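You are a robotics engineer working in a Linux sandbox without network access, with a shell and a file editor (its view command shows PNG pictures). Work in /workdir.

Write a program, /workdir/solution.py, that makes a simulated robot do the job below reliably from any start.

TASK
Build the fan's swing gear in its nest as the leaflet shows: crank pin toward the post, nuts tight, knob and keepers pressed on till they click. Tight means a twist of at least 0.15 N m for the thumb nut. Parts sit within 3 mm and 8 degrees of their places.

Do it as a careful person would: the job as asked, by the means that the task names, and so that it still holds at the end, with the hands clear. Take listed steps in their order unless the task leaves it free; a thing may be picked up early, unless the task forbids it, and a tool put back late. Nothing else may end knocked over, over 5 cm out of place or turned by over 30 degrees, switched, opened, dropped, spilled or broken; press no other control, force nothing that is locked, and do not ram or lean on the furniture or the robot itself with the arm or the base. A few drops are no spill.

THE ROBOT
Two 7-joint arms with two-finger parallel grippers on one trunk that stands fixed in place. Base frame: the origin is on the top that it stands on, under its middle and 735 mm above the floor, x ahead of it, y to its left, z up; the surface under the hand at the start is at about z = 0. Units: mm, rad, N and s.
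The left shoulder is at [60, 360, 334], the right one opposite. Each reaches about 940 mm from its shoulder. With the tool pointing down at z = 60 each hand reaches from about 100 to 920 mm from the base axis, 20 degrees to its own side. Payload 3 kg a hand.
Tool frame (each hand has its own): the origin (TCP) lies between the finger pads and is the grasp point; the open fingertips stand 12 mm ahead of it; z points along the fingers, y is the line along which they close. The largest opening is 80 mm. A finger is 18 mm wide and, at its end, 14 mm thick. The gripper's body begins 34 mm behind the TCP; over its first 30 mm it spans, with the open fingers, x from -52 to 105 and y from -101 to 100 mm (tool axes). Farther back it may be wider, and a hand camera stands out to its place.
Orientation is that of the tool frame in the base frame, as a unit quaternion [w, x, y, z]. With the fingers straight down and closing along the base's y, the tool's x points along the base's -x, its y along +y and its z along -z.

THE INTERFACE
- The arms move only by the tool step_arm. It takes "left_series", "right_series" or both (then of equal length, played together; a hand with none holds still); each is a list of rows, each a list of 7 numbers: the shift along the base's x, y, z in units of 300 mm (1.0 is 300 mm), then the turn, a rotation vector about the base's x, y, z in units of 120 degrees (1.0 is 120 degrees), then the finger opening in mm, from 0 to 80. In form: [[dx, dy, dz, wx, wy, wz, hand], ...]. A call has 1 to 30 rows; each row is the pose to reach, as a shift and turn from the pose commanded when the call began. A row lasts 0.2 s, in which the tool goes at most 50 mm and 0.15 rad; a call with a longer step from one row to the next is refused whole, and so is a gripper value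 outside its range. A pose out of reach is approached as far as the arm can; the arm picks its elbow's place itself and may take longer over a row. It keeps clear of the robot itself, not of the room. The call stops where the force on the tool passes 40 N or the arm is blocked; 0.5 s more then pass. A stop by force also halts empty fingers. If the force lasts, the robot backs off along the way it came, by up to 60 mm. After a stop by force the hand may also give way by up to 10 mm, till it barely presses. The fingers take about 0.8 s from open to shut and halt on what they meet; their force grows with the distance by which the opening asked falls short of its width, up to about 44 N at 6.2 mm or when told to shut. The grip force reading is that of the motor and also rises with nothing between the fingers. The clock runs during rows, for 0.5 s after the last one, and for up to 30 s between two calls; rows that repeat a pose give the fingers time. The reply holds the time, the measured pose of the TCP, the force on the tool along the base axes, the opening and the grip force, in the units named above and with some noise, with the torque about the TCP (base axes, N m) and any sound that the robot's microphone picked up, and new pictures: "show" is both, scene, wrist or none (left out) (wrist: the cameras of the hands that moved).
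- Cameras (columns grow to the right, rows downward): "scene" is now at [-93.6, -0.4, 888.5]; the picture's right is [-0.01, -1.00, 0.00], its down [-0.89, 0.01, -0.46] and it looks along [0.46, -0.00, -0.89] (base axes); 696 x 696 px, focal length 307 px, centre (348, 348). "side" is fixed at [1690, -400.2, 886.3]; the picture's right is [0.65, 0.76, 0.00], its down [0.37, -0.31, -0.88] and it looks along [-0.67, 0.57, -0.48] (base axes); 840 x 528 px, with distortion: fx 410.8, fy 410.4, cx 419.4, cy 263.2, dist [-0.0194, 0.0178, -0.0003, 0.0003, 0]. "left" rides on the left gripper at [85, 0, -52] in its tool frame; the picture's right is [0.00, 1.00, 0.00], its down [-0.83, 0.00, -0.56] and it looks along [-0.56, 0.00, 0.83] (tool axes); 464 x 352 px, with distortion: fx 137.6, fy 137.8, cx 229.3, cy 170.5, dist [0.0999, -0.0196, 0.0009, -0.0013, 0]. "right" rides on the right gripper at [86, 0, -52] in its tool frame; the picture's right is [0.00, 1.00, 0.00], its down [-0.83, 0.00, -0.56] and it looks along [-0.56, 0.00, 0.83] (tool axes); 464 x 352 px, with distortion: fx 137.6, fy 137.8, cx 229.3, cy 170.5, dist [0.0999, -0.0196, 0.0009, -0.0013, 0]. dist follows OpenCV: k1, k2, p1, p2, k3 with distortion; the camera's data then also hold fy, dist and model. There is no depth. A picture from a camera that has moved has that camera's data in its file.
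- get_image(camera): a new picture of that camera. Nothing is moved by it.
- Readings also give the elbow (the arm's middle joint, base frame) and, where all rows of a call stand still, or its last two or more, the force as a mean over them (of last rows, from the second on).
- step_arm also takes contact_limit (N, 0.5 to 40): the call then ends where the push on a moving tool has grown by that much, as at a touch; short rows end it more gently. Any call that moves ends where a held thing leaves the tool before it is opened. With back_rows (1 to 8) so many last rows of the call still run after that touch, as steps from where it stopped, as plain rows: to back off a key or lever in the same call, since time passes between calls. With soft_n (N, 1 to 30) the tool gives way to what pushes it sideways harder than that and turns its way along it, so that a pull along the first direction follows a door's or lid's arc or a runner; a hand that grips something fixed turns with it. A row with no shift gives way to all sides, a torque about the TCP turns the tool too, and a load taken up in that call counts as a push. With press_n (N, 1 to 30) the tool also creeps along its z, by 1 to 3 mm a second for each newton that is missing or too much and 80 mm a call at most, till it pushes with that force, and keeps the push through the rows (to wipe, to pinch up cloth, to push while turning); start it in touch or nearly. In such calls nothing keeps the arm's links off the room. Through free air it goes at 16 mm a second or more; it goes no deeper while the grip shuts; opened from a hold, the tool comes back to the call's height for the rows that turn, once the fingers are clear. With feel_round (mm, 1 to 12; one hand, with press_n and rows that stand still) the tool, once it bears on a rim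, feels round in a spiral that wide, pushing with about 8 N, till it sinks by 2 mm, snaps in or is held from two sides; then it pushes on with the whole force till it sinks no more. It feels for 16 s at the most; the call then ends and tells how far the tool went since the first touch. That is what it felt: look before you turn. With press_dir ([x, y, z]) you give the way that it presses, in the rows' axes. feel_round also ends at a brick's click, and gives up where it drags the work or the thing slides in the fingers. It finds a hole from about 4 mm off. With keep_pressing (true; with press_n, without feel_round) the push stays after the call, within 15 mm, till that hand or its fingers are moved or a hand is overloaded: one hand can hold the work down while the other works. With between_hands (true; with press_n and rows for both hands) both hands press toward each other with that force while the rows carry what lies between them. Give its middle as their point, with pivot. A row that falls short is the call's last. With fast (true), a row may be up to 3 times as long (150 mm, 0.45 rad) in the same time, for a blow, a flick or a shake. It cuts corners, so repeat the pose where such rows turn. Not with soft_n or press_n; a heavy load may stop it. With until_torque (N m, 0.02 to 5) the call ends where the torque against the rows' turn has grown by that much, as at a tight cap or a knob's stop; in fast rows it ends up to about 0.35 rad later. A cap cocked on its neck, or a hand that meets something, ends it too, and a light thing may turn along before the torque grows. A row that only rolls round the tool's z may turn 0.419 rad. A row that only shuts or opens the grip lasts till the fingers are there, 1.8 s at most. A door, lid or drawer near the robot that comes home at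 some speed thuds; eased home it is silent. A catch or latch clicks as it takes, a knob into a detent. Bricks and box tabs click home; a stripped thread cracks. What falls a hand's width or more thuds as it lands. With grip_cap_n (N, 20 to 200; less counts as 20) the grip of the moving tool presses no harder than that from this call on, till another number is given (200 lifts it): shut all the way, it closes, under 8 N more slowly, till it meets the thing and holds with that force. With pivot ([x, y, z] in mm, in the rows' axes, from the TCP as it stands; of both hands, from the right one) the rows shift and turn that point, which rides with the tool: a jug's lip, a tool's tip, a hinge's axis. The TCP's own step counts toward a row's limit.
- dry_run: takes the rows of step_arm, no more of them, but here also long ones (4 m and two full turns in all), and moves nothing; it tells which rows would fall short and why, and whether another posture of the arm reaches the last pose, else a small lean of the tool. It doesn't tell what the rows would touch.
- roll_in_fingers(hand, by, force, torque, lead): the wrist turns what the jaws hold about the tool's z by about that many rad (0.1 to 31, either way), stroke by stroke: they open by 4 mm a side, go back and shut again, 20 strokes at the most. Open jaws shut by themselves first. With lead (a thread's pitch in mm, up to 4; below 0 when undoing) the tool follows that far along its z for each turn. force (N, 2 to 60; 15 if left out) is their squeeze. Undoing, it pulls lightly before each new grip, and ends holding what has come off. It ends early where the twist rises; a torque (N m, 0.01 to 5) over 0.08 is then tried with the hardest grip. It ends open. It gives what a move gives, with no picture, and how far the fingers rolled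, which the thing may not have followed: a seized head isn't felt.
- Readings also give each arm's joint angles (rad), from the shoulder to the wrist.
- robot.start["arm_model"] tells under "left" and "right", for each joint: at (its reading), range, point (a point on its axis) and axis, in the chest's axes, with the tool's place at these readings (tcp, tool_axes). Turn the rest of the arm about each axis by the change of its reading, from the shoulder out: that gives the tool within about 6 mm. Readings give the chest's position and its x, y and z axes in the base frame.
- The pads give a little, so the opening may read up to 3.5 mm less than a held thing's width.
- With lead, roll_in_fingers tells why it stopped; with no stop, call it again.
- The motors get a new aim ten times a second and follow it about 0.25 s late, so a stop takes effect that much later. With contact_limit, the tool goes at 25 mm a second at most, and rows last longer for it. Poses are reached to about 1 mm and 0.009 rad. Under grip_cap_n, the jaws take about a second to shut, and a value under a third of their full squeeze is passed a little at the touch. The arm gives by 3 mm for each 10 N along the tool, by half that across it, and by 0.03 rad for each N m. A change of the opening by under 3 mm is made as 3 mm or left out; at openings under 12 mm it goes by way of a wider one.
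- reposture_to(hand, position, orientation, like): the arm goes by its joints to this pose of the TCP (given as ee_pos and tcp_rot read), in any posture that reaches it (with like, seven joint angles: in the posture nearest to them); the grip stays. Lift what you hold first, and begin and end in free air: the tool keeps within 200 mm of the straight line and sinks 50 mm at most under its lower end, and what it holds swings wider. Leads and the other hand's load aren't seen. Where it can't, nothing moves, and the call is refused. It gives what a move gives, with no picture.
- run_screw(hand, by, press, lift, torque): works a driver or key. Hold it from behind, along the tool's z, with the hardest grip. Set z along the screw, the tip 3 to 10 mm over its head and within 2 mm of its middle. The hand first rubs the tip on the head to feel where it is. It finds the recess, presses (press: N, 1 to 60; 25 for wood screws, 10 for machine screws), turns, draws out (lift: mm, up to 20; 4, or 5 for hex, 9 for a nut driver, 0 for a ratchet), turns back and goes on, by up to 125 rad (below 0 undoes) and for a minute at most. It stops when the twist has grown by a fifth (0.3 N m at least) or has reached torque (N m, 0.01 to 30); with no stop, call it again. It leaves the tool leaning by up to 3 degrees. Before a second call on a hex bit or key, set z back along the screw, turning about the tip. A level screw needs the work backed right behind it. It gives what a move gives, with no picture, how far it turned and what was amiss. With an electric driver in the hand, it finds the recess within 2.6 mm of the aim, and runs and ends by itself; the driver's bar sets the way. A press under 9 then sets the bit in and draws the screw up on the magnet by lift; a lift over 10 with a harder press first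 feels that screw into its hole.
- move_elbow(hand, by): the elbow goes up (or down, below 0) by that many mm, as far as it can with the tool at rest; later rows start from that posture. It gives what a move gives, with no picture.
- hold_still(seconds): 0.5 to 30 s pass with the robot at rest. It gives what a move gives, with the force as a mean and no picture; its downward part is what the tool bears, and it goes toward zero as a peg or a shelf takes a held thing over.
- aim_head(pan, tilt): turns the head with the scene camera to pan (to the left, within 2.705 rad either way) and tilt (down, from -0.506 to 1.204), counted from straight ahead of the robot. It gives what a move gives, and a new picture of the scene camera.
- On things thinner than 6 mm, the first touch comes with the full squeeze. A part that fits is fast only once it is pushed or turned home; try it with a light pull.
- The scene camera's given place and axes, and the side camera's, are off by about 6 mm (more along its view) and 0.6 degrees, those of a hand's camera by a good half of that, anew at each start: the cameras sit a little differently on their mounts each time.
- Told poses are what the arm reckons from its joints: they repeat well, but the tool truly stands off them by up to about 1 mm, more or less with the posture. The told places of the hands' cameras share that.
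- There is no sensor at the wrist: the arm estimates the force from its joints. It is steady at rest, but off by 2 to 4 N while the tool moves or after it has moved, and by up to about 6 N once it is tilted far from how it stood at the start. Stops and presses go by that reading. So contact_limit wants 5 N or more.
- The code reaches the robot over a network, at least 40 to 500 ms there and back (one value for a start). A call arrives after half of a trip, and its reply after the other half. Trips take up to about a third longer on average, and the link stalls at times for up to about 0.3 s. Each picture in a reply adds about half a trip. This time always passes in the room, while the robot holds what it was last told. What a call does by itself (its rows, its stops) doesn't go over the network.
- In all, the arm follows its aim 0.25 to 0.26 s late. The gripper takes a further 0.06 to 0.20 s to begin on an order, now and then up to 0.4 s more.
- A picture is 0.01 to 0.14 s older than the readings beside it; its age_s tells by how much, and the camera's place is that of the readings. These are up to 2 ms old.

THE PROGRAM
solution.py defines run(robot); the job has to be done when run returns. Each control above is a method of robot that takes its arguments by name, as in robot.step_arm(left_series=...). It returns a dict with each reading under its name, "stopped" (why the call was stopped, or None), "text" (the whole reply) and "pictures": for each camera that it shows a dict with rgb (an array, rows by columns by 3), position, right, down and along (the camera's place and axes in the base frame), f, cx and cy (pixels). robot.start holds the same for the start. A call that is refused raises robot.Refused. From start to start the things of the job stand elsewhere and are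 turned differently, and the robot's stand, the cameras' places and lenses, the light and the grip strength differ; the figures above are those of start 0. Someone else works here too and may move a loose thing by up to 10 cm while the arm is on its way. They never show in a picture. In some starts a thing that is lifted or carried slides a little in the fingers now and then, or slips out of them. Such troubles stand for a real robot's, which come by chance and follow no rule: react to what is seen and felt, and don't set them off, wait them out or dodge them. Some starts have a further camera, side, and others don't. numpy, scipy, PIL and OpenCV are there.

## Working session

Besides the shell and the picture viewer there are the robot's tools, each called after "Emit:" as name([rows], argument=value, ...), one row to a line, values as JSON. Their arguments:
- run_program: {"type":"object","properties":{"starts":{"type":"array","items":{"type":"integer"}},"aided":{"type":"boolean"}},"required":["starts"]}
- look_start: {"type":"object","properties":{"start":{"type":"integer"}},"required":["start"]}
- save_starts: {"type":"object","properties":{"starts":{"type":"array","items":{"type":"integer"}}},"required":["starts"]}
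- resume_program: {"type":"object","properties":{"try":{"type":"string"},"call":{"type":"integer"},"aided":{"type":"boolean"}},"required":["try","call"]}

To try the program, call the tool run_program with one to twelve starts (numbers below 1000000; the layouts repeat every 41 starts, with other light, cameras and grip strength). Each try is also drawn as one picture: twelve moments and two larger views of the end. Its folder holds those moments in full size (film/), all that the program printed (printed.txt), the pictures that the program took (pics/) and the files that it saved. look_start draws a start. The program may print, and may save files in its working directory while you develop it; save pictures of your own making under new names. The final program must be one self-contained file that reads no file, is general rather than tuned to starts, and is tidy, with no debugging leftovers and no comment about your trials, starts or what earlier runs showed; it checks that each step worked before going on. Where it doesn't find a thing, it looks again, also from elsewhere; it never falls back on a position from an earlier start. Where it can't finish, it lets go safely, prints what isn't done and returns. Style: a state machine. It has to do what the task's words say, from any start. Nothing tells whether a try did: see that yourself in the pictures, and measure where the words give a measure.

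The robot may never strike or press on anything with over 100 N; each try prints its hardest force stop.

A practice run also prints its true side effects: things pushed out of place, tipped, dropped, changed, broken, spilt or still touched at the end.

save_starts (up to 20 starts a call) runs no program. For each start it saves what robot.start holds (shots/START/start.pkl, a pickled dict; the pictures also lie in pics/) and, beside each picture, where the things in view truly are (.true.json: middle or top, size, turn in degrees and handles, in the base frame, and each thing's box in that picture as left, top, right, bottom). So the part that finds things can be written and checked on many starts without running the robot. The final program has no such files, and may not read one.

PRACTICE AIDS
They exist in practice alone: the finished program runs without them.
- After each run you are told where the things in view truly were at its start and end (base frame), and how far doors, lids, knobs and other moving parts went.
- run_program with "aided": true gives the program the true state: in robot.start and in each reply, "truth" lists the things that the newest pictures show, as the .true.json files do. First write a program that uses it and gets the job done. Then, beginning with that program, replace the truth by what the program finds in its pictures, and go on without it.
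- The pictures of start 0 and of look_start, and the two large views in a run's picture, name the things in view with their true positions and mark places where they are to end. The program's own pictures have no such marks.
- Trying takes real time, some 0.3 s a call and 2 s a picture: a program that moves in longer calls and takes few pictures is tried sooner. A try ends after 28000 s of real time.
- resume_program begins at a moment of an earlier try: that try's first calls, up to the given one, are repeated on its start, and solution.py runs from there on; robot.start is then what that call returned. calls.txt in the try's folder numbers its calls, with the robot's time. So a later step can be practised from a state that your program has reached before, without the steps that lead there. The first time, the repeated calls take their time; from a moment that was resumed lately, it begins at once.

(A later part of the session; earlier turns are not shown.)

```bash
cd /workdir && ls && ls runs && wc -l src/*.py dev/*.py && cat mk.sh pr.sh && cat src/10_base.py src/20_kin.py src/30_shapes.py
```

```text
dev
dump.py
mk.sh
pics
pr.sh
runs
shots
solution.py
src
start0
002_start0
003_start0
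004_start0
005_start1
006_start1
007_start1
008_start1
009_start2
010_start2
011_start2
012_start2
013_start2
014_start2
015_start2
016_start1
016_start15
016_start3
016_start9
017_start0
017_start1
017_start10
017_start4
017_start5
017_start6
017_start7
017_start8
018_start1
019_start1
  117 src/10_base.py
  114 src/20_kin.py
  159 src/30_shapes.py
   91 src/35_parts.py
  239 src/40_arm.py
  191 src/50_vision.py
  141 src/60_cell.py
  120 src/80_plan.py
  170 src/90_job.py
   39 dev/base0.py
   18 dev/cell0.py
   13 dev/col0.py
   25 dev/geo.py
  104 dev/harness.py
   38 dev/kin0.py
   24 dev/load.py
   15 dev/run_log.py
   48 dev/shapefit.py
   32 dev/simple.py
   12 dev/view.py
 1710 total
#!/bin/bash
# builds the practice solution: sources + harness + the run() given on stdin
cd /workdir; cat src/*.py dev/harness.py > solution.py; cat >> solution.py; python3 -c "import ast;ast.parse(open('solution.py').read())"
#!/bin/bash
sed 's/"\(left\|right\) joints allow[^"]*",\?//; s/; the commanded pose [^]]*//; s/the force on the tool changed by as much as was asked/CONTACT/' /workdir/runs/$1*/printed.txt | cut -c1-${2:-250}
from functools import cached_property, lru_cache, partial
from itertools import product

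import cv2
import numpy as np
from scipy import ndimage
from scipy.spatial.transform import Rotation

HANDS = ('left', 'right')
OTHER = {'left': 'right', 'right': 'left'}
UP = np.array([0.0, 0.0, 1.0])
DOWN = np.diag([-1.0, 1.0, -1.0])


class Trouble(Exception):
    """A step did not work; the state machine decides what to do about it."""


# ---------------------------------------------------------------- geometry

def vec(*values):
    return np.array(values, float)


def unit(v):
    return v / np.maximum(np.linalg.norm(v, axis=-1, keepdims=True), 1e-9)


def rad(degrees):
    return np.radians(degrees)


def wrap(angle):
    return (angle + np.pi) % (2 * np.pi) - np.pi


def turn_about(angle, i, j):
    matrix = np.zeros(np.shape(angle) + (3, 3)) + np.eye(3)
    matrix[..., i, i] = matrix[..., j, j] = np.cos(angle)
    matrix[..., j, i] = np.sin(angle)
    matrix[..., i, j] = -np.sin(angle)
    return matrix


def rot_y(angle):
    return turn_about(angle, 2, 0)


def rot_z(angle):
    return turn_about(angle, 0, 1)


def rot_vec(v):
    return Rotation.from_rotvec(v).as_matrix()


def rot_log(matrix):
    return Rotation.from_matrix(matrix).as_rotvec()


class Pose:
    """A rigid placement: pose @ pose composes, pose(points) maps points."""

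    def __init__(self, p=(0, 0, 0), R=np.eye(3)):
        self.p, self.R = np.array(p, float), np.array(R, float)

    def __matmul__(self, other):
        return Pose(self(other.p), self.R @ other.R)

    def __call__(self, points):
        return np.asarray(points, float) @ self.R.T + self.p

    def inv(self):
        return Pose(-self.p @ self.R, self.R.T)

    def shifted(self, by):
        return Pose(self.p + by, self.R)

    def raised(self, by):
        return self.shifted(UP * by)

    def turned(self, R, about):
        return Pose(about + R @ (self.p - about), R @ self.R)

    @property
    def axis(self):
        return self.R[:, 2]

    @property
    def yaw(self):
        return float(np.arctan2(self.R[1, 0], self.R[0, 0]))


def tool_pose(p, yaw, lean=0.0):
    """Fingers down at p. At yaw 0 the camera looks ahead; a positive lean lifts the camera."""
    return Pose(p, rot_z(yaw) @ rot_y(lean) @ DOWN)


def tool_yaw(tool):
    return float(np.arctan2(-tool.R[0, 1], tool.R[1, 1]))


def angle_between(a, b):
    return float(np.arccos(np.clip(a @ b, -1, 1)))


def cheapest(options, extra_cost, slack=0.3, patience=120):
    """Branch and bound over (cost, option) pairs. extra_cost(option) gives (more cost, result) or None."""
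    best_cost, best, left = np.inf, None, np.inf
    for cost, option in sorted(options, key=lambda pair: pair[0]):
        left -= 1
        if cost + slack >= best_cost or left < 0:
            break
        found = extra_cost(option)
        if found is not None and cost + found[0] < best_cost:
            best_cost, best, left = cost + found[0], found[1], patience
    return None if best is None else (best_cost, best)


# ---------------------------------------------------------------- the arms' kinematics
# Joint angles are those of the readings. The left arm is the right one's mirror image.

MIRROR = {'right': vec(1, 1, 1), 'left': vec(1, -1, 1)}
SHOULDER = vec(60, -360, 334)
JOINT_LOW = vec(-2.862, -1.728, -2.862, 0.105, -2.862, -0.576, -3.648)
JOINT_HIGH = vec(2.862, 1.728, 2.862, 3.037, 2.862, 3.124, 2.077)
UPPER_ARM, FOREARM, ELBOW_OFFSET, WRIST_OFFSET, HAND_LENGTH = 316.0, 384.0, 82.5, 88.0, 207.0

# Capsules round the links: frame, one end, other end, radius, number of spheres that stand for it.
TRUNK_LINKS = [('base', (-70, 0, -274), (-10, 0, -274), 62, 2), ('base', (0, 0, -334), (0, 0, -50), 60, 7),
               ('shoulder', (0, -62, 0), (0, 62, 0), 58, 4), ('upper', (0, 0, 96), (0, 0, 246), 60, 4)]
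ELBOW_LINKS = [('elbow', (0, -58, 0), (0, 58, 0), 55, 3), ('forearm', (0, 0, -310), (0, 0, -210), 57, 3)]
WRIST_LINKS = [('forearm', (0, 80, -200), (0, 80, -20), 32, 6), ('forearm', (0, -10, 0), (0, 70, 0), 48, 3),
               ('tool', (0, 0, -252), (0, 0, -140), 44, 4)]
HAND_LINKS = [('tool', (0, -73, -62), (0, 73, -62), 36, 6), ('tool', (78, 0, -69), (78, 0, -69), 33, 1),
              ('tool', (-12, 0, -85), (-12, 0, -59), 46, 2), ('tool', (0, -28, 8), (0, 28, 8), 12, 4)]
LINKS = TRUNK_LINKS + ELBOW_LINKS + WRIST_LINKS + HAND_LINKS
RADII = np.concatenate([[link[3]] * link[4] for link in LINKS]).astype(float)
ELBOW_FROM, WRIST_FROM, HAND_FROM = np.cumsum(
    [sum(link[4] for link in group) for group in (TRUNK_LINKS, ELBOW_LINKS, WRIST_LINKS)])


def link_frames(q):
    """Origin and axes of each link of the right arm, for one or many postures."""
    q = np.asarray(q, float)
    shoulder = rot_z(q[..., 0]) @ rot_y(q[..., 1])
    upper = shoulder @ rot_z(q[..., 2])
    elbow = upper @ rot_y(q[..., 3])
    forearm = elbow @ rot_z(q[..., 4])
    wrist = forearm @ rot_y(q[..., 5])
    at_elbow = SHOULDER + upper @ vec(ELBOW_OFFSET, 0, UPPER_ARM)
    at_wrist = at_elbow + elbow @ vec(-ELBOW_OFFSET, 0, FOREARM)
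    at_shoulder = SHOULDER + 0 * at_elbow
    return {'base': (at_shoulder, np.eye(3) + 0 * upper), 'shoulder': (at_shoulder, shoulder),
            'upper': (at_shoulder, upper), 'elbow': (at_elbow, elbow), 'forearm': (at_wrist, forearm),
            'tool': (at_wrist + wrist @ vec(-WRIST_OFFSET, 0, HAND_LENGTH), wrist @ rot_z(q[..., 6]))}


def forward(hand, q):
    """Position and axes of the tool."""
    p, R = link_frames(q)['tool']
    return p * MIRROR[hand], R * np.outer(MIRROR[hand], MIRROR[hand])


def arm_spheres(hand, q):
    frames = link_frames(q)
    centres = [frames[frame][0][..., None, :] + np.linspace(a, b, n) @ np.swapaxes(frames[frame][1], -1, -2)
               for frame, a, b, _, n in LINKS]
    return np.concatenate(centres, -2) * MIRROR[hand]


def postures(hand, tool, step=0.04):
    """All postures that reach a tool pose, in closed form, sampled along the last joint."""
    p, R = tool.p * MIRROR[hand], tool.R * np.outer(MIRROR[hand], MIRROR[hand])
    q7 = np.arange(JOINT_LOW[6], JOINT_HIGH[6], step)
    wrist = R @ rot_z(-q7)
    line = p - HAND_LENGTH * R[:, 2] + WRIST_OFFSET * wrist[:, :, 0] - SHOULDER
    span, line = np.linalg.norm(line, axis=1), unit(line)
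    upper, fore = np.hypot(ELBOW_OFFSET, UPPER_ARM), np.hypot(ELBOW_OFFSET, FOREARM)
    upper_bend, fore_bend = np.arctan2(ELBOW_OFFSET, UPPER_ARM), np.arctan2(ELBOW_OFFSET, FOREARM)
    across, along = (line * wrist[:, :, 0]).sum(1), line @ R[:, 2]
    found = []
    with np.errstate(invalid='ignore'):
        q4 = np.pi + upper_bend + fore_bend - np.arccos((upper ** 2 + fore ** 2 - span ** 2) / (2 * upper * fore))
        off_line = np.arccos((fore ** 2 + span ** 2 - upper ** 2) / (2 * fore * span)) + fore_bend
        for wrist_side in (1, -1):
            q6 = -np.arctan2(across, along) - wrist_side * np.arccos(np.cos(off_line) / np.hypot(across, along))
            forearm = wrist @ rot_y(-q6)
            z = forearm[:, :, 2]
            x = -unit(line - z * (line * z).sum(1)[:, None])
            y = np.cross(z, x)
            q5 = np.arctan2((forearm[:, :, 0] * y).sum(1), (forearm[:, :, 0] * x).sum(1))
            arm = np.stack([x, y, z], -1) @ rot_y(-q4)
            for side in (1, -1):
                q1 = np.arctan2(side * arm[:, 1, 2], side * arm[:, 0, 2])
                q3 = np.arctan2(side * arm[:, 2, 1], -side * arm[:, 2, 0])
                found.append(np.stack([q1, side * np.arccos(arm[:, 2, 2]), q3, q4, q5, wrap(q6), q7], 1))
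        found = np.vstack(found)
        return found[((found > JOINT_LOW) & (found < JOINT_HIGH)).all(1)]


def jacobian(hand, q):
    """Tool twist per joint, with 300 mm counted as one radian."""
    p, R = forward(hand, q + np.vstack([np.zeros(7), 1e-4 * np.eye(7)]))
    return np.hstack([(p[1:] - p[0]) / 300, rot_log(R[1:] @ R[0].T)]).T / 1e-4


def follow(hand, q, goal):
    """The postures along a straight tool move made with the least joint motion, or None."""
    path = [np.array(q, float)]
    for _ in range(80):
        p, R = forward(hand, path[-1])
        twist = np.r_[(goal.p - p) / 300, rot_log(goal.R @ R.T)]
        size = np.linalg.norm(twist)
        if size < 2e-3:
        J = jacobian(hand, path[-1])
        step = J.T @ np.linalg.solve(J @ J.T + 1e-5 * np.eye(6), twist * min(1, 0.08 / size))
        if np.abs(step).max() > 0.6:
            break
        path.append(path[-1] + step)
    return None


def joint_margin(q):
    return np.minimum(q - JOINT_LOW, JOINT_HIGH - q).min(-1)


def sphere_gap(a, radii_a, b, radii_b):
    distance = np.linalg.norm(a[..., :, None, :] - b[..., None, :, :], axis=-1)
    return (distance - radii_a[:, None] - radii_b).min((-1, -2))


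# ---------------------------------------------------------------- shapes

class Cylinder:
    """An upright cylinder with an optional bore."""

    def __init__(self, radius, z0, z1, at=(0, 0), bore=0.0):
        self.radius, self.z0, self.z1, self.at, self.bore = radius, z0, z1, vec(*at), bore

    def distance(self, points):
        r = np.hypot(points[..., 0] - self.at[0], points[..., 1] - self.at[1])
        out = np.maximum(r - self.radius, self.bore - r) if self.bore else r - self.radius
        along = np.maximum(self.z0 - points[..., 2], points[..., 2] - self.z1)
        return np.hypot(np.maximum(out, 0), np.maximum(along, 0)) + np.minimum(np.maximum(out, along), 0)

    def creases(self):
        return [circle(r, (*self.at, z)) for r in (self.radius, self.bore) if r for z in (self.z0, self.z1)]

    def outline(self, eye):
        x, y = eye[:2] - self.at
        sides = np.arctan2(y, x) + vec(1, -1) * np.arccos(self.radius / max(self.radius, np.hypot(x, y)))
        feet = self.at + self.radius * np.stack([np.cos(sides), np.sin(sides)], 1)
        return [segment((*foot, self.z0), (*foot, self.z1)) for foot in feet]


class Box:
    """A box along the axes, with optional upright holes given as (x, y, radius)."""

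    def __init__(self, x, y, z, holes=()):
        self.low, self.high = np.sort(np.array([x, y, z], float)).T
        self.holes = holes

    def distance(self, points):
        out = np.maximum(self.low - points, points - self.high)
        distance = np.linalg.norm(np.maximum(out, 0), axis=-1) + np.minimum(out.max(-1), 0)
        for x, y, radius in self.holes:
            distance = np.maximum(distance, radius - np.hypot(points[..., 0] - x, points[..., 1] - y))
        return distance

    def creases(self):
        corners = [np.where(pick, self.high, self.low) for pick in np.ndindex(2, 2, 2)]
        sides = [segment(corners[i], corners[i + bit]) for bit in (1, 2, 4) for i in range(8) if not i & bit]
        return sides + [circle(radius, (x, y, self.high[2])) for x, y, radius in self.holes]

    def outline(self, eye):
        return []

    def grid(self, spacing):
        axes = [np.linspace(a, b, int((b - a) / spacing) + 2) for a, b in zip(self.low, self.high)]
        points = np.stack(np.meshgrid(*axes), -1).reshape(-1, 3)
        return points[self.distance(points) > -0.01]


def circle(radius, centre):
    a = np.linspace(0, 2 * np.pi, int(np.clip(6 * radius, 16, 64)), endpoint=False)
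    return (centre + radius * np.stack([np.cos(a), np.sin(a), 0 * a], 1),
            np.stack([-np.sin(a), np.cos(a), 0 * a], 1))


def segment(a, b):
    a, b = vec(*a), vec(*b)
    count = int(min(np.linalg.norm(b - a) / 1.5, 32))
    along = (np.arange(count)[:, None] + 0.5) / max(count, 1)
    return a + along * (b - a), 0 * along + unit(b - a)


def joined(curves):
    return np.vstack([p for p, _ in curves]), np.vstack([t for _, t in curves])


class Shape:
    """A union of solids, with the edges that a camera can see of it."""

    def __init__(self, *solids):
        self.solids = solids

    def distance(self, points):
        return np.min([solid.distance(points) for solid in self.solids], 0)

    def all_creases(self):
        return joined([curve for solid in self.solids for curve in solid.creases()])

    def is_crease(self, points, tangents):
        """False where the solids join flush, or the point lies inside."""
        u = unit(np.cross(tangents, (0.3, 0.5, 0.8)))
        a = np.linspace(0, 2 * np.pi, 16, endpoint=False)[:, None, None]
        share = (self.distance(points + 0.3 * (np.cos(a) * u + np.sin(a) * np.cross(tangents, u))) < 0).mean(0)
        return (np.abs(share - 0.5) > 0.15) & (share < 0.9) & (share > 0.1)

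    @cached_property
    def creases(self):
        points, tangents = self.all_creases()
        keep = self.is_crease(points, tangents)
        return points[keep], tangents[keep]

    @cached_property
    def centre(self):
        return (self.creases[0].min(0) + self.creases[0].max(0)) / 2

    @cached_property
    def radius(self):
        return np.linalg.norm(self.creases[0] - self.centre, axis=1).max()

    def edges(self, eye):
        return joined([self.creases] + [curve for solid in self.solids for curve in solid.outline(eye)])


class Body:
    """A shape at a pose."""

    def __init__(self, shape, pose):
        self.shape, self.pose = shape, pose

    @property
    def centre(self):
        return self.pose(self.shape.centre)

    @property
    def points(self):
        return self.pose(self.shape.creases[0])

    def distance(self, points):
        return self.shape.distance(self.pose.inv()(points))

    def gap(self, points, limit):
        """The least distance to some points, up to a limit."""
        near = points[np.linalg.norm(points - self.centre, axis=1) < self.shape.radius + limit]
        return self.distance(near).min(initial=limit)

    def hides(self, points, eye):
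        """Which points lie behind this body as seen from eye."""
        points, eye = self.pose.inv()(points), self.pose.inv()(eye)
        toward, length = unit(eye - points), np.linalg.norm(eye - points, axis=1)
        travelled, hidden = np.full(len(points), 1.2), np.zeros(len(points), bool)
        live = np.flatnonzero(np.linalg.norm(np.cross(self.shape.centre - points, toward), axis=1) < self.shape.radius)
        while len(live):
            gap = self.shape.distance(points[live] + travelled[live, None] * toward[live])
            hidden[live] = gap < -0.15
            travelled[live] += np.maximum(gap, 1.5)
            live = live[~hidden[live] & (travelled[live] < length[live] - 25)]
        return hidden


def hand_solids(opening):
    """The gripper in its tool frame: body, camera, the lump opposite it, and the fingers."""
    solids = [Box((-30, 30), (-101, 101), (-100, -34)), Box((70, 105), (-20, 20), (-75, -50)),
              Box((-52, -30), (-20, 20), (-90, -44))]
    for side in (1, -1):
        for x, y, z in ((9, (0, 14), (-6, 12)), (10, (3, 22), (-20, -6)), (11, (6, 27), (-34, -20))):
            solids.append(Box((-x, x), side * (opening / 2 + vec(*y)), z))
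    return solids


@lru_cache
def hand_points(opening):
    """Points on the gripper's surface, in its tool frame."""
    solids = hand_solids(opening)
    return np.vstack([box.grid(6) for box in solids[:3]] + [box.grid(4) for box in solids[3:]])
```

```bash
cd /workdir && cat src/35_parts.py src/40_arm.py
```

```text
# ---------------------------------------------------------------- the parts
# The board's frame has its origin in the middle of the board's top; the case's frame is the same while
# the case sits in its nest. The post is toward -y. Each round part has its axis along its own z.

BOARD_TOP = 12.0
SPINDLE_Y, AXLE_Y, CRANK_Y, POST_Y, SLOT_Y, STUD_X, CRANK_THROW = 32.0, 6.0, -24.0, -88.0, 51.4, 41.0, 7.0
SIDES = (1, -1)

CASE = Shape(
    Box((-29, 29), (-53, 63), (0, 12), holes=[(0, y, 2.7) for y in (SPINDLE_Y, AXLE_Y, CRANK_Y)]),
    Box((-29, 29), (-53, -50), (12, 26)), Box((-29, 29), (60, 63), (12, 26)), Box((-11, 11), (-99, -53), (0, 8)),
    Cylinder(6, 8, 52, (0, POST_Y)), Cylinder(2.9, 52, 66, (0, POST_Y)),
    *[Box((26 * s, 29 * s), y, (12, top)) for s in SIDES
      for y, top in (((-53, 46.9), 26), ((46.9, 55.9), 17.2), ((55.9, 63), 26))],
    *[Cylinder(r, z0, z1, (STUD_X * s, 0)) for s in SIDES for r, z0, z1 in ((8, 0, 45), (2.7, 45, 61))])
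FIXTURES = [
    Shape(Box((-20, 20), (63.5, 77), (0, 10)), Box((-15, 15), (-113, -99.5), (0, 10)),
          *[Box((29.5 * s, 43 * s), y, (0, 10)) for s in SIDES for y in ((-50, -18), (8, 40))]),
    Shape(*[Box((x - 1, x + 1), (158, 182), (0, 12)) for x in (-88, -31)]),
    *[Shape(Box((x - 13, x + 13), (y - 13, y + 13), (0, 9))) for x, y in ((-90, 250), (-90, 320), (30, 240))],
    Shape(*[Box((-32, -18), (y - 4, y + 4), (0, 8)) for y in (-178.5, -221.5)]),
    Shape(Cylinder(3.7, 0, 3.5, (-100, -170)))]
BOARD = Shape(Box((-160, 160), (-420, 420), (-BOARD_TOP, 0)))
BOARD_SIDES = Shape(Box((-160, 160), (-420, 420), (-30, -7)))
LEAFLET, LEAFLET_PLACE = Shape(Box((0, 200), (-228, 228), (0, 305))), Pose((171, 0, -BOARD_TOP), rot_y(rad(29)))


class Kind:
    """A kind of part.

    grip is the point that goes between the pads and width what they close on. entry is how far above its
    seat the part first meets anything. sides are the headings from which it can be gripped (None: any),
    and fits the turns about its z that leave it looking the same (None: any).
    """

    def __init__(self, name, colour, solids, grip, width, entry, sides=None, fits=None, two_ended=False, home=None):
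        self.name, self.colour, self.shape = name, colour, Shape(*solids)
        self.grip, self.width, self.entry = vec(*grip), width, entry
        self.sides, self.fits, self.two_ended, self.home = sides, fits, two_ended, home


ALONG_X, ALONG_Y = rot_y(np.pi / 2), rot_z(-np.pi / 2)
SHAFT = Kind('worm shaft', 'grey', [Cylinder(6.8, -47, -31.5), Cylinder(3.8, -31.5, 36), Cylinder(5.5, -24, 24)],
             (0, 0, -41), 14, 11, home=Pose((-60, 170, 14), ALONG_X))
AXLE = Kind('idler axle', 'brass', [Cylinder(2.7, 0, 38.6)],
            (0, 0, 30), 5.5, 9, two_ended=True, home=Pose((-90, 320, 0)))
SPINDLE = Kind('clutch spindle', 'grey',
               [Cylinder(2.7, 0, 9), Cylinder(7.7, 9, 15), Cylinder(3.9, 15, 54.5), Cylinder(2.7, 54.5, 63)],
               (0, 0, 42), 8, 9, home=Pose((-90, 250, 0)))
IDLER = Kind('idler gear', 'red', [Cylinder(18, 0, 6.2, bore=2.9), Cylinder(8.1, 6.2, 22.3, bore=2.9)],
             (0, 0, 18), 16, 30)
CRANK = Kind('crank gear', 'grey',
             [Cylinder(2.7, 0, 16), Cylinder(22.2, 16, 22), Cylinder(5.8, 22, 39.5), Cylinder(10.9, 39.5, 49.5),
              Cylinder(2.7, 49.5, 63.3, (CRANK_THROW, 0))],
             (0, 0, 43.5), 22, 15, fits=[0])
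WORM_GEAR = Kind('worm gear', 'green', [Cylinder(14.1, 0, 6.1, bore=3.9), Cylinder(7.6, 6.1, 15.6, bore=3.9)],
                 (0, 0, 14), 15, 48)
SPRING = Kind('clutch spring', 'grey', [Cylinder(6.5, 0, 10, bore=5)], (0, 0, 8), 13, 32, two_ended=True)
LID = Kind('lid', 'grey',
           [Box((-63, 53), (-29, 29), (19, 22), holes=[(-SPINDLE_Y, 0, 4.6), (-CRANK_Y, 0, 11.7)]),
            Box((-63, -60), (-29, 29), (0, 19)), Box((50, 53), (-29, 29), (0, 19)),
            *[Box((-63, 53), (26 * s, 29 * s), (0, 19)) for s in SIDES],
            *[Box((-7, 7), (29 * s, 36 * s), (19, 22)) for s in SIDES],
            *[Cylinder(9, 19, 22, (0, STUD_X * s), bore=4.1) for s in SIDES]],
           (-23, 0, 13), 58, 21, sides=[0, 180], fits=[0])
NUT = Kind('thumb nut', 'brass', [Cylinder(6, 0, 4, bore=3.4), Cylinder(12.6, 4, 13, bore=3.4)], (0, 0, 9), 24.5, 13)
LINK = Kind('link', 'dark',
            [Box((-23.5, 23.5), (-6, 6), (0, 5)), *[Cylinder(7.5, 0, 5, (28.5 * s, 0), bore=3.8) for s in SIDES]],
            (0, 0, 4.5), 12, 14, sides=[0, 180], fits=[0, 180], two_ended=True, home=Pose((-25, -200, 8), ALONG_Y))
KNOB = Kind('pull knob', 'grey', [Cylinder(10, 0, 6, bore=3), Cylinder(10, 6, 18)], (0, 0, 13), 20, 9)
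KEEPER = Kind('keeper', 'blue', [Cylinder(6.5, 0, 6, bore=3), Cylinder(6.5, 6, 12)], (0, 0, 8), 13, 9)

# The leaflet's steps: each part and its seat in the case's frame.
STEPS = [(SHAFT, Pose((0, SLOT_Y, 21), ALONG_X)),
         (AXLE, Pose((0, AXLE_Y, 3))), (SPINDLE, Pose((0, SPINDLE_Y, 3))),
         (IDLER, Pose((0, AXLE_Y, 12))),
         (CRANK, Pose((0, CRANK_Y, 3), ALONG_Y)), (WORM_GEAR, Pose((0, SPINDLE_Y, 18))),
         (SPRING, Pose((0, SPINDLE_Y, 34))),
         (LID, Pose((0, 0, 26), ALONG_Y)),
         (NUT, Pose((STUD_X, 0, 48))), (NUT, Pose((-STUD_X, 0, 48))),
         (LINK, Pose((0, (CRANK_Y - CRANK_THROW + POST_Y) / 2, 52.3), ALONG_Y)),
         (KNOB, Pose((0, SPINDLE_Y, 57.5))),
         (KEEPER, Pose((0, CRANK_Y - CRANK_THROW, 57.3))), (KEEPER, Pose((0, POST_Y, 57.3)))]


class Part(Body):
    def __init__(self, kind, pose):
        super().__init__(kind.shape, pose)
        self.kind = kind


# ---------------------------------------------------------------- moving the arms

REST = vec(0.1, -0.35, 0, 2.05, 0, 1.45, 0)
WITHDRAWN = vec(0.55, -0.55, 0, 1.4, 0, 1.9, 0)
MAST = np.vstack([np.linspace((0, 0, 0), (-110, 0, 900), 19), (10, 0, 40)])
MAST_RADII = np.r_[np.full(19, 48.0), 80.0]
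FOOT_RADIUS, FOOT_HEIGHT = 100.0, 165.0
OWN_GAP, OTHER_GAP, ROOM_GAP = 24.0, 22.0, 24.0
SAFE_HEIGHT, LOW_HEIGHT = 100.0, 30.0


class Arm:
    """One arm: straight moves, changes of posture, and what room it has for them."""

    def __init__(self, cell, hand):
        self.cell, self.robot, self.hand = cell, cell.robot, hand
        self.aim = self.tool
        self.opening = 80.0
        self.load = np.zeros((0, 3))

    def reading(self, name):
        return self.cell.reply[f'{self.hand}_{name}']

    @property
    def tool(self):
        w, x, y, z = self.reading('tcp_rot')
        return Pose(self.reading('ee_pos'), Rotation.from_quat([x, y, z, w]).as_matrix())

    @property
    def q(self):
        return vec(*self.reading('joint angles'))

    @property
    def width(self):
        return self.reading('grip_width')

    @property
    def force(self):
        return vec(*self.reading('ft_force'))

    @property
    def other(self):
        return self.cell.arms[OTHER[self.hand]]

    # -- room

    def room(self, q, other_q=None):
        """What is left, in mm, beyond the gaps to be kept from the robot, the wall and the leaflet."""
        q = np.atleast_2d(q)
        spheres = arm_spheres(self.hand, q)
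        far, far_radii = spheres[:, WRIST_FROM:], RADII[WRIST_FROM:]
        moving, radii = spheres[:, ELBOW_FROM - 8:], RADII[ELBOW_FROM - 8:]
        other = arm_spheres(OTHER[self.hand], self.other.q if other_q is None else other_q)
        from_foot = np.hypot(far[..., 0] - SHOULDER[0], np.abs(far[..., 1]) + SHOULDER[1]) - FOOT_RADIUS
        foot = np.hypot(np.maximum(from_foot, 0), np.maximum(far[..., 2] - FOOT_HEIGHT, 0)) - far_radii
        gaps = [sphere_gap(spheres[:, :ELBOW_FROM], RADII[:ELBOW_FROM], far, far_radii) - OWN_GAP,
                sphere_gap(moving, radii, other, RADII) - OTHER_GAP,
                sphere_gap(moving, radii, MAST, MAST_RADII), foot.min(1),
                (self.cell.surroundings(moving) - radii).min(1) - ROOM_GAP,
                (spheres[:, ELBOW_FROM:HAND_FROM, 2] - RADII[ELBOW_FROM:HAND_FROM]).min(1) - 60]
        return np.min(gaps, 0)

    def room_alone(self, q):
        return self.room(q, WITHDRAWN)

    def awkwardness(self, q, room):
        """Low for postures with the elbow up, far from joint ends, obstacles and a stretched arm."""
        q = np.atleast_2d(q)
        margins = np.minimum(q - JOINT_LOW, JOINT_HIGH - q)
        sideways = np.abs(link_frames(q)['upper'][1][:, 2, 1])
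        return (3 * sideways + 0.25 * np.abs(q[:, 2]) + 0.25 * np.abs(q[:, 4]) + 1.5 * (np.abs(q[:, 4]) > 1.5) + 0.05 * np.abs(q[:, 6] + 0.8)
                + 3 * np.maximum(1 - margins / 0.25, 0).sum(1) + 2 * np.maximum(1 - room / 25, 0)
                + 3 * np.maximum(1.1 - q[:, 3], 0))

    def way_up(self, q, tool, rise):
        """The tool poses that lead up from a posture, and the posture at their end; None if there is no way.

        Close to its own foot the arm has to swerve outward once it is above the low parts.
        """
        outward = unit((tool.p - SHOULDER * MIRROR[self.hand]) * (1, 1, 0))
        swerves = [[tool.raised(LOW_HEIGHT), tool.raised(rise).shifted(outward * by)] for by in (35, 70)]
        for way in [[tool.raised(rise)]] + (swerves if rise > LOW_HEIGHT else []):
            path = [q]
            for pose in way:
                path = None if path is None else follow(self.hand, path[-1], pose)
                if path is not None and (joint_margin(path).min() < 0.015 or self.room_alone(path).min() < -4):
                    path = None
            if path is not None:
                return way, path[-1]
        return None

    def posture_for(self, tool, rise=0.0):
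        """The handiest way to come down to a pose from `rise` above it: (cost, posture up there), or None."""
        q = postures(self.hand, tool, 0.08)
        q = q[(joint_margin(q) > 0.04) & (q[:, 3] > 0.65) & (np.abs(q[:, 2]) < 1.7)]
        if not len(q):
            return None
        room = self.room_alone(q)
        cost = self.awkwardness(q, room) + np.where(room > 0, 0, np.inf) + 0.05 * np.linalg.norm(q - self.q, axis=1)
        found = self.way_up(q[cost.argmin()], tool, rise) if np.isfinite(cost.min()) else None
        return found and (max(cost.min() - 0.6, 0) + 0.5 * (len(found[0]) - 1), found[1])

    # -- straight moves

    def rows(self, goal, step, hold, opening):
        shift, turn = goal.p - self.aim.p, rot_log(goal.R @ self.aim.R.T)
        count = int(np.clip(np.ceil(max(np.linalg.norm(shift) / step, np.linalg.norm(turn) / 0.12)), 1, 30 - hold))
        parts = np.minimum(np.arange(1, count + hold + 1) / count, 1)
        return [[*(shift * s / 300).tolist(), *(turn * s / np.radians(120)).tolist(), float(opening)] for s in parts]

    def play(self, rows, goal, **options):
        reply = self.cell.note(self.robot.step_arm(**{f'{self.hand}_series': rows}, **options))
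        arrived = not reply['stopped'] and 'out of reach' not in reply['text']
        self.aim = goal if arrived and 'press_n' not in options else self.tool
        return arrived

    def move(self, goal, step=25.0, hold=0, opening=None, **options):
        """Moves straight to a pose. Returns whether the arm got there without a stop."""
        if opening is not None:
            self.opening = float(np.clip(opening, 0, 80))
        return self.play(self.rows(goal, step, hold, self.opening), goal, **options)

    def reaches(self, *goals):
        rows = [self.rows(goal, 1e3, 0, self.opening)[-1] for goal in goals]
        return 'fall short' not in self.robot.dry_run(**{f'{self.hand}_series': rows})['text']

    def go(self, goal, step=25.0, **options):
        """A straight move through free air."""
        if not self.move(goal, step, **options):
            raise Trouble(f'the {self.hand} arm did not get through: {self.cell.reply["stopped"]}')

    def set_opening(self, opening, **options):
        self.move(self.aim, opening=opening, **options)

    def roll(self, angle, **options):
        """Turns the tool about its own z. Returns whether it got round without a stop."""
        angles = np.linspace(0, angle, int(abs(angle) / 0.4) + 2)[1:]
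        rows = [[0.0, 0.0, 0.0, *(self.aim.axis * a / rad(120)).tolist(), self.opening] for a in angles]
        return self.play(rows, self.aim @ Pose(R=rot_z(angle)), **options)

    # -- changes of posture

    def outline(self, q):
        """Points round the hand and what it holds, for one or many postures."""
        p, R = forward(self.hand, q)
        points = np.vstack([self.load] + [box.grid(60) for box in hand_solids(self.opening)])
        return p[..., None, :] + points @ np.swapaxes(R, -1, -2)

    def lowest(self, q):
        return self.outline(q)[..., 2].min(-1)

    def swing_is_free(self, a, b):
        """Whether the joints can run evenly from a to b with the hand and its load above the parts."""
        path = np.linspace(a, b, int(np.abs(b - a).max() / 0.06) + 3)
        p = forward(self.hand, path)[0]
        if np.linalg.norm(np.cross(p - p[0], unit(p[-1] - p[0])), axis=1).max() > 180:
            return False
        low = self.lowest(path)
        if p[:, 2].min() < p[[0, -1], 2].min() - 35 or low.min() < min(SAFE_HEIGHT, low[0], low[-1]) - 6:
            return False
        room = self.room(path)
        return room.min() >= min(0, room[0], room[-1]) - 3

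    def route(self, goal):
        """A chain of free swings to a posture, found by growing a random tree from each end."""
        if self.swing_is_free(self.q, goal):
            return [goal]
        random = np.random.default_rng(0)
        trees = [[[self.q]], [[goal]]]
        for attempt in range(3000):
            own, other = trees[attempt % 2], trees[1 - attempt % 2]
            chain = own[random.integers(len(own))]
            toward = REST if random.random() < 0.6 else other[random.integers(len(other))][-1]
            q = chain[-1] + (toward - chain[-1]) * random.random() * (random.random(7) < 0.7)
            q = np.clip(q + random.normal(0, random.choice([0.05, 0.2, 0.5]), 7), JOINT_LOW + 0.1, JOINT_HIGH - 0.1)
            if q[3] < 0.7 or self.room(q)[0] < 0 or self.lowest(q) < SAFE_HEIGHT:
                continue
            if self.swing_is_free(chain[-1], q):
                own.append(chain + [q])
                match = min(other, key=lambda branch: np.linalg.norm(branch[-1] - q))
                if self.swing_is_free(q, match[-1]):
                    whole = own[-1] + match[::-1]
                    return self.shortened(whole[::-1] if attempt % 2 else whole)
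        raise Trouble(f'no way for the {self.hand} arm')

    def shortened(self, chain):
        stops, at = [], 0
        while at < len(chain) - 1:
            at = next((i for i in range(len(chain) - 1, at + 1, -1) if self.swing_is_free(chain[at], chain[i])), at + 1)
            stops.append(chain[at])
        return stops

    def swing_straight(self, q):
        """One even run of the joints. Where room is scarce the robot takes it only in pieces or as a straight move."""
        p, R = forward(self.hand, q)
        x, y, z, w = Rotation.from_matrix(R).as_quat().tolist()
        try:
            reply = self.cell.note(self.robot.reposture_to(
                hand=self.hand, position=p.tolist(), orientation=[w, x, y, z], like=q.tolist()))
        except self.robot.Refused:
            if np.abs(q - self.q).max() < 0.4 and np.linalg.norm(p - self.tool.p) < 130:
                return self.go(Pose(p, R))
            self.swing_straight((self.q + q) / 2)
            return self.swing_straight(q)
        self.aim = self.tool if reply['stopped'] else Pose(p, R)
        if reply['stopped']:
            raise Trouble(f'the {self.hand} arm was stopped: {reply["stopped"]}')

    def swing(self, goal):
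        """Goes by the joints to a posture."""
        if np.abs(goal - self.q).max() > 0.03:
            for q in self.route(goal):
                self.swing_straight(q)

    def rise(self):
        """Lifts the hand and what it holds above everything on the table."""
        missing = SAFE_HEIGHT - self.lowest(self.q)
        if missing > 3:
            found = self.way_up(self.q, self.aim, missing)
            for pose in found[0] if found else [self.aim.raised(missing)]:
                self.go(pose)

    def come_down(self, tool, above, **options):
        """Goes from the safe height to some way above a pose."""
        if np.linalg.norm((tool.p - self.aim.p)[:2]) > 15 and above < LOW_HEIGHT:
            self.go(tool.raised(LOW_HEIGHT), **options)
        self.go(tool.raised(above), 15, hold=1, **options)

    def withdraw(self):
        self.rise()
        self.swing(WITHDRAWN)

    def travel(self, goal):
        """Goes to a posture over the table, after the other arm has made way."""
        self.other.withdraw()
        self.rise()
        self.swing(goal)
```

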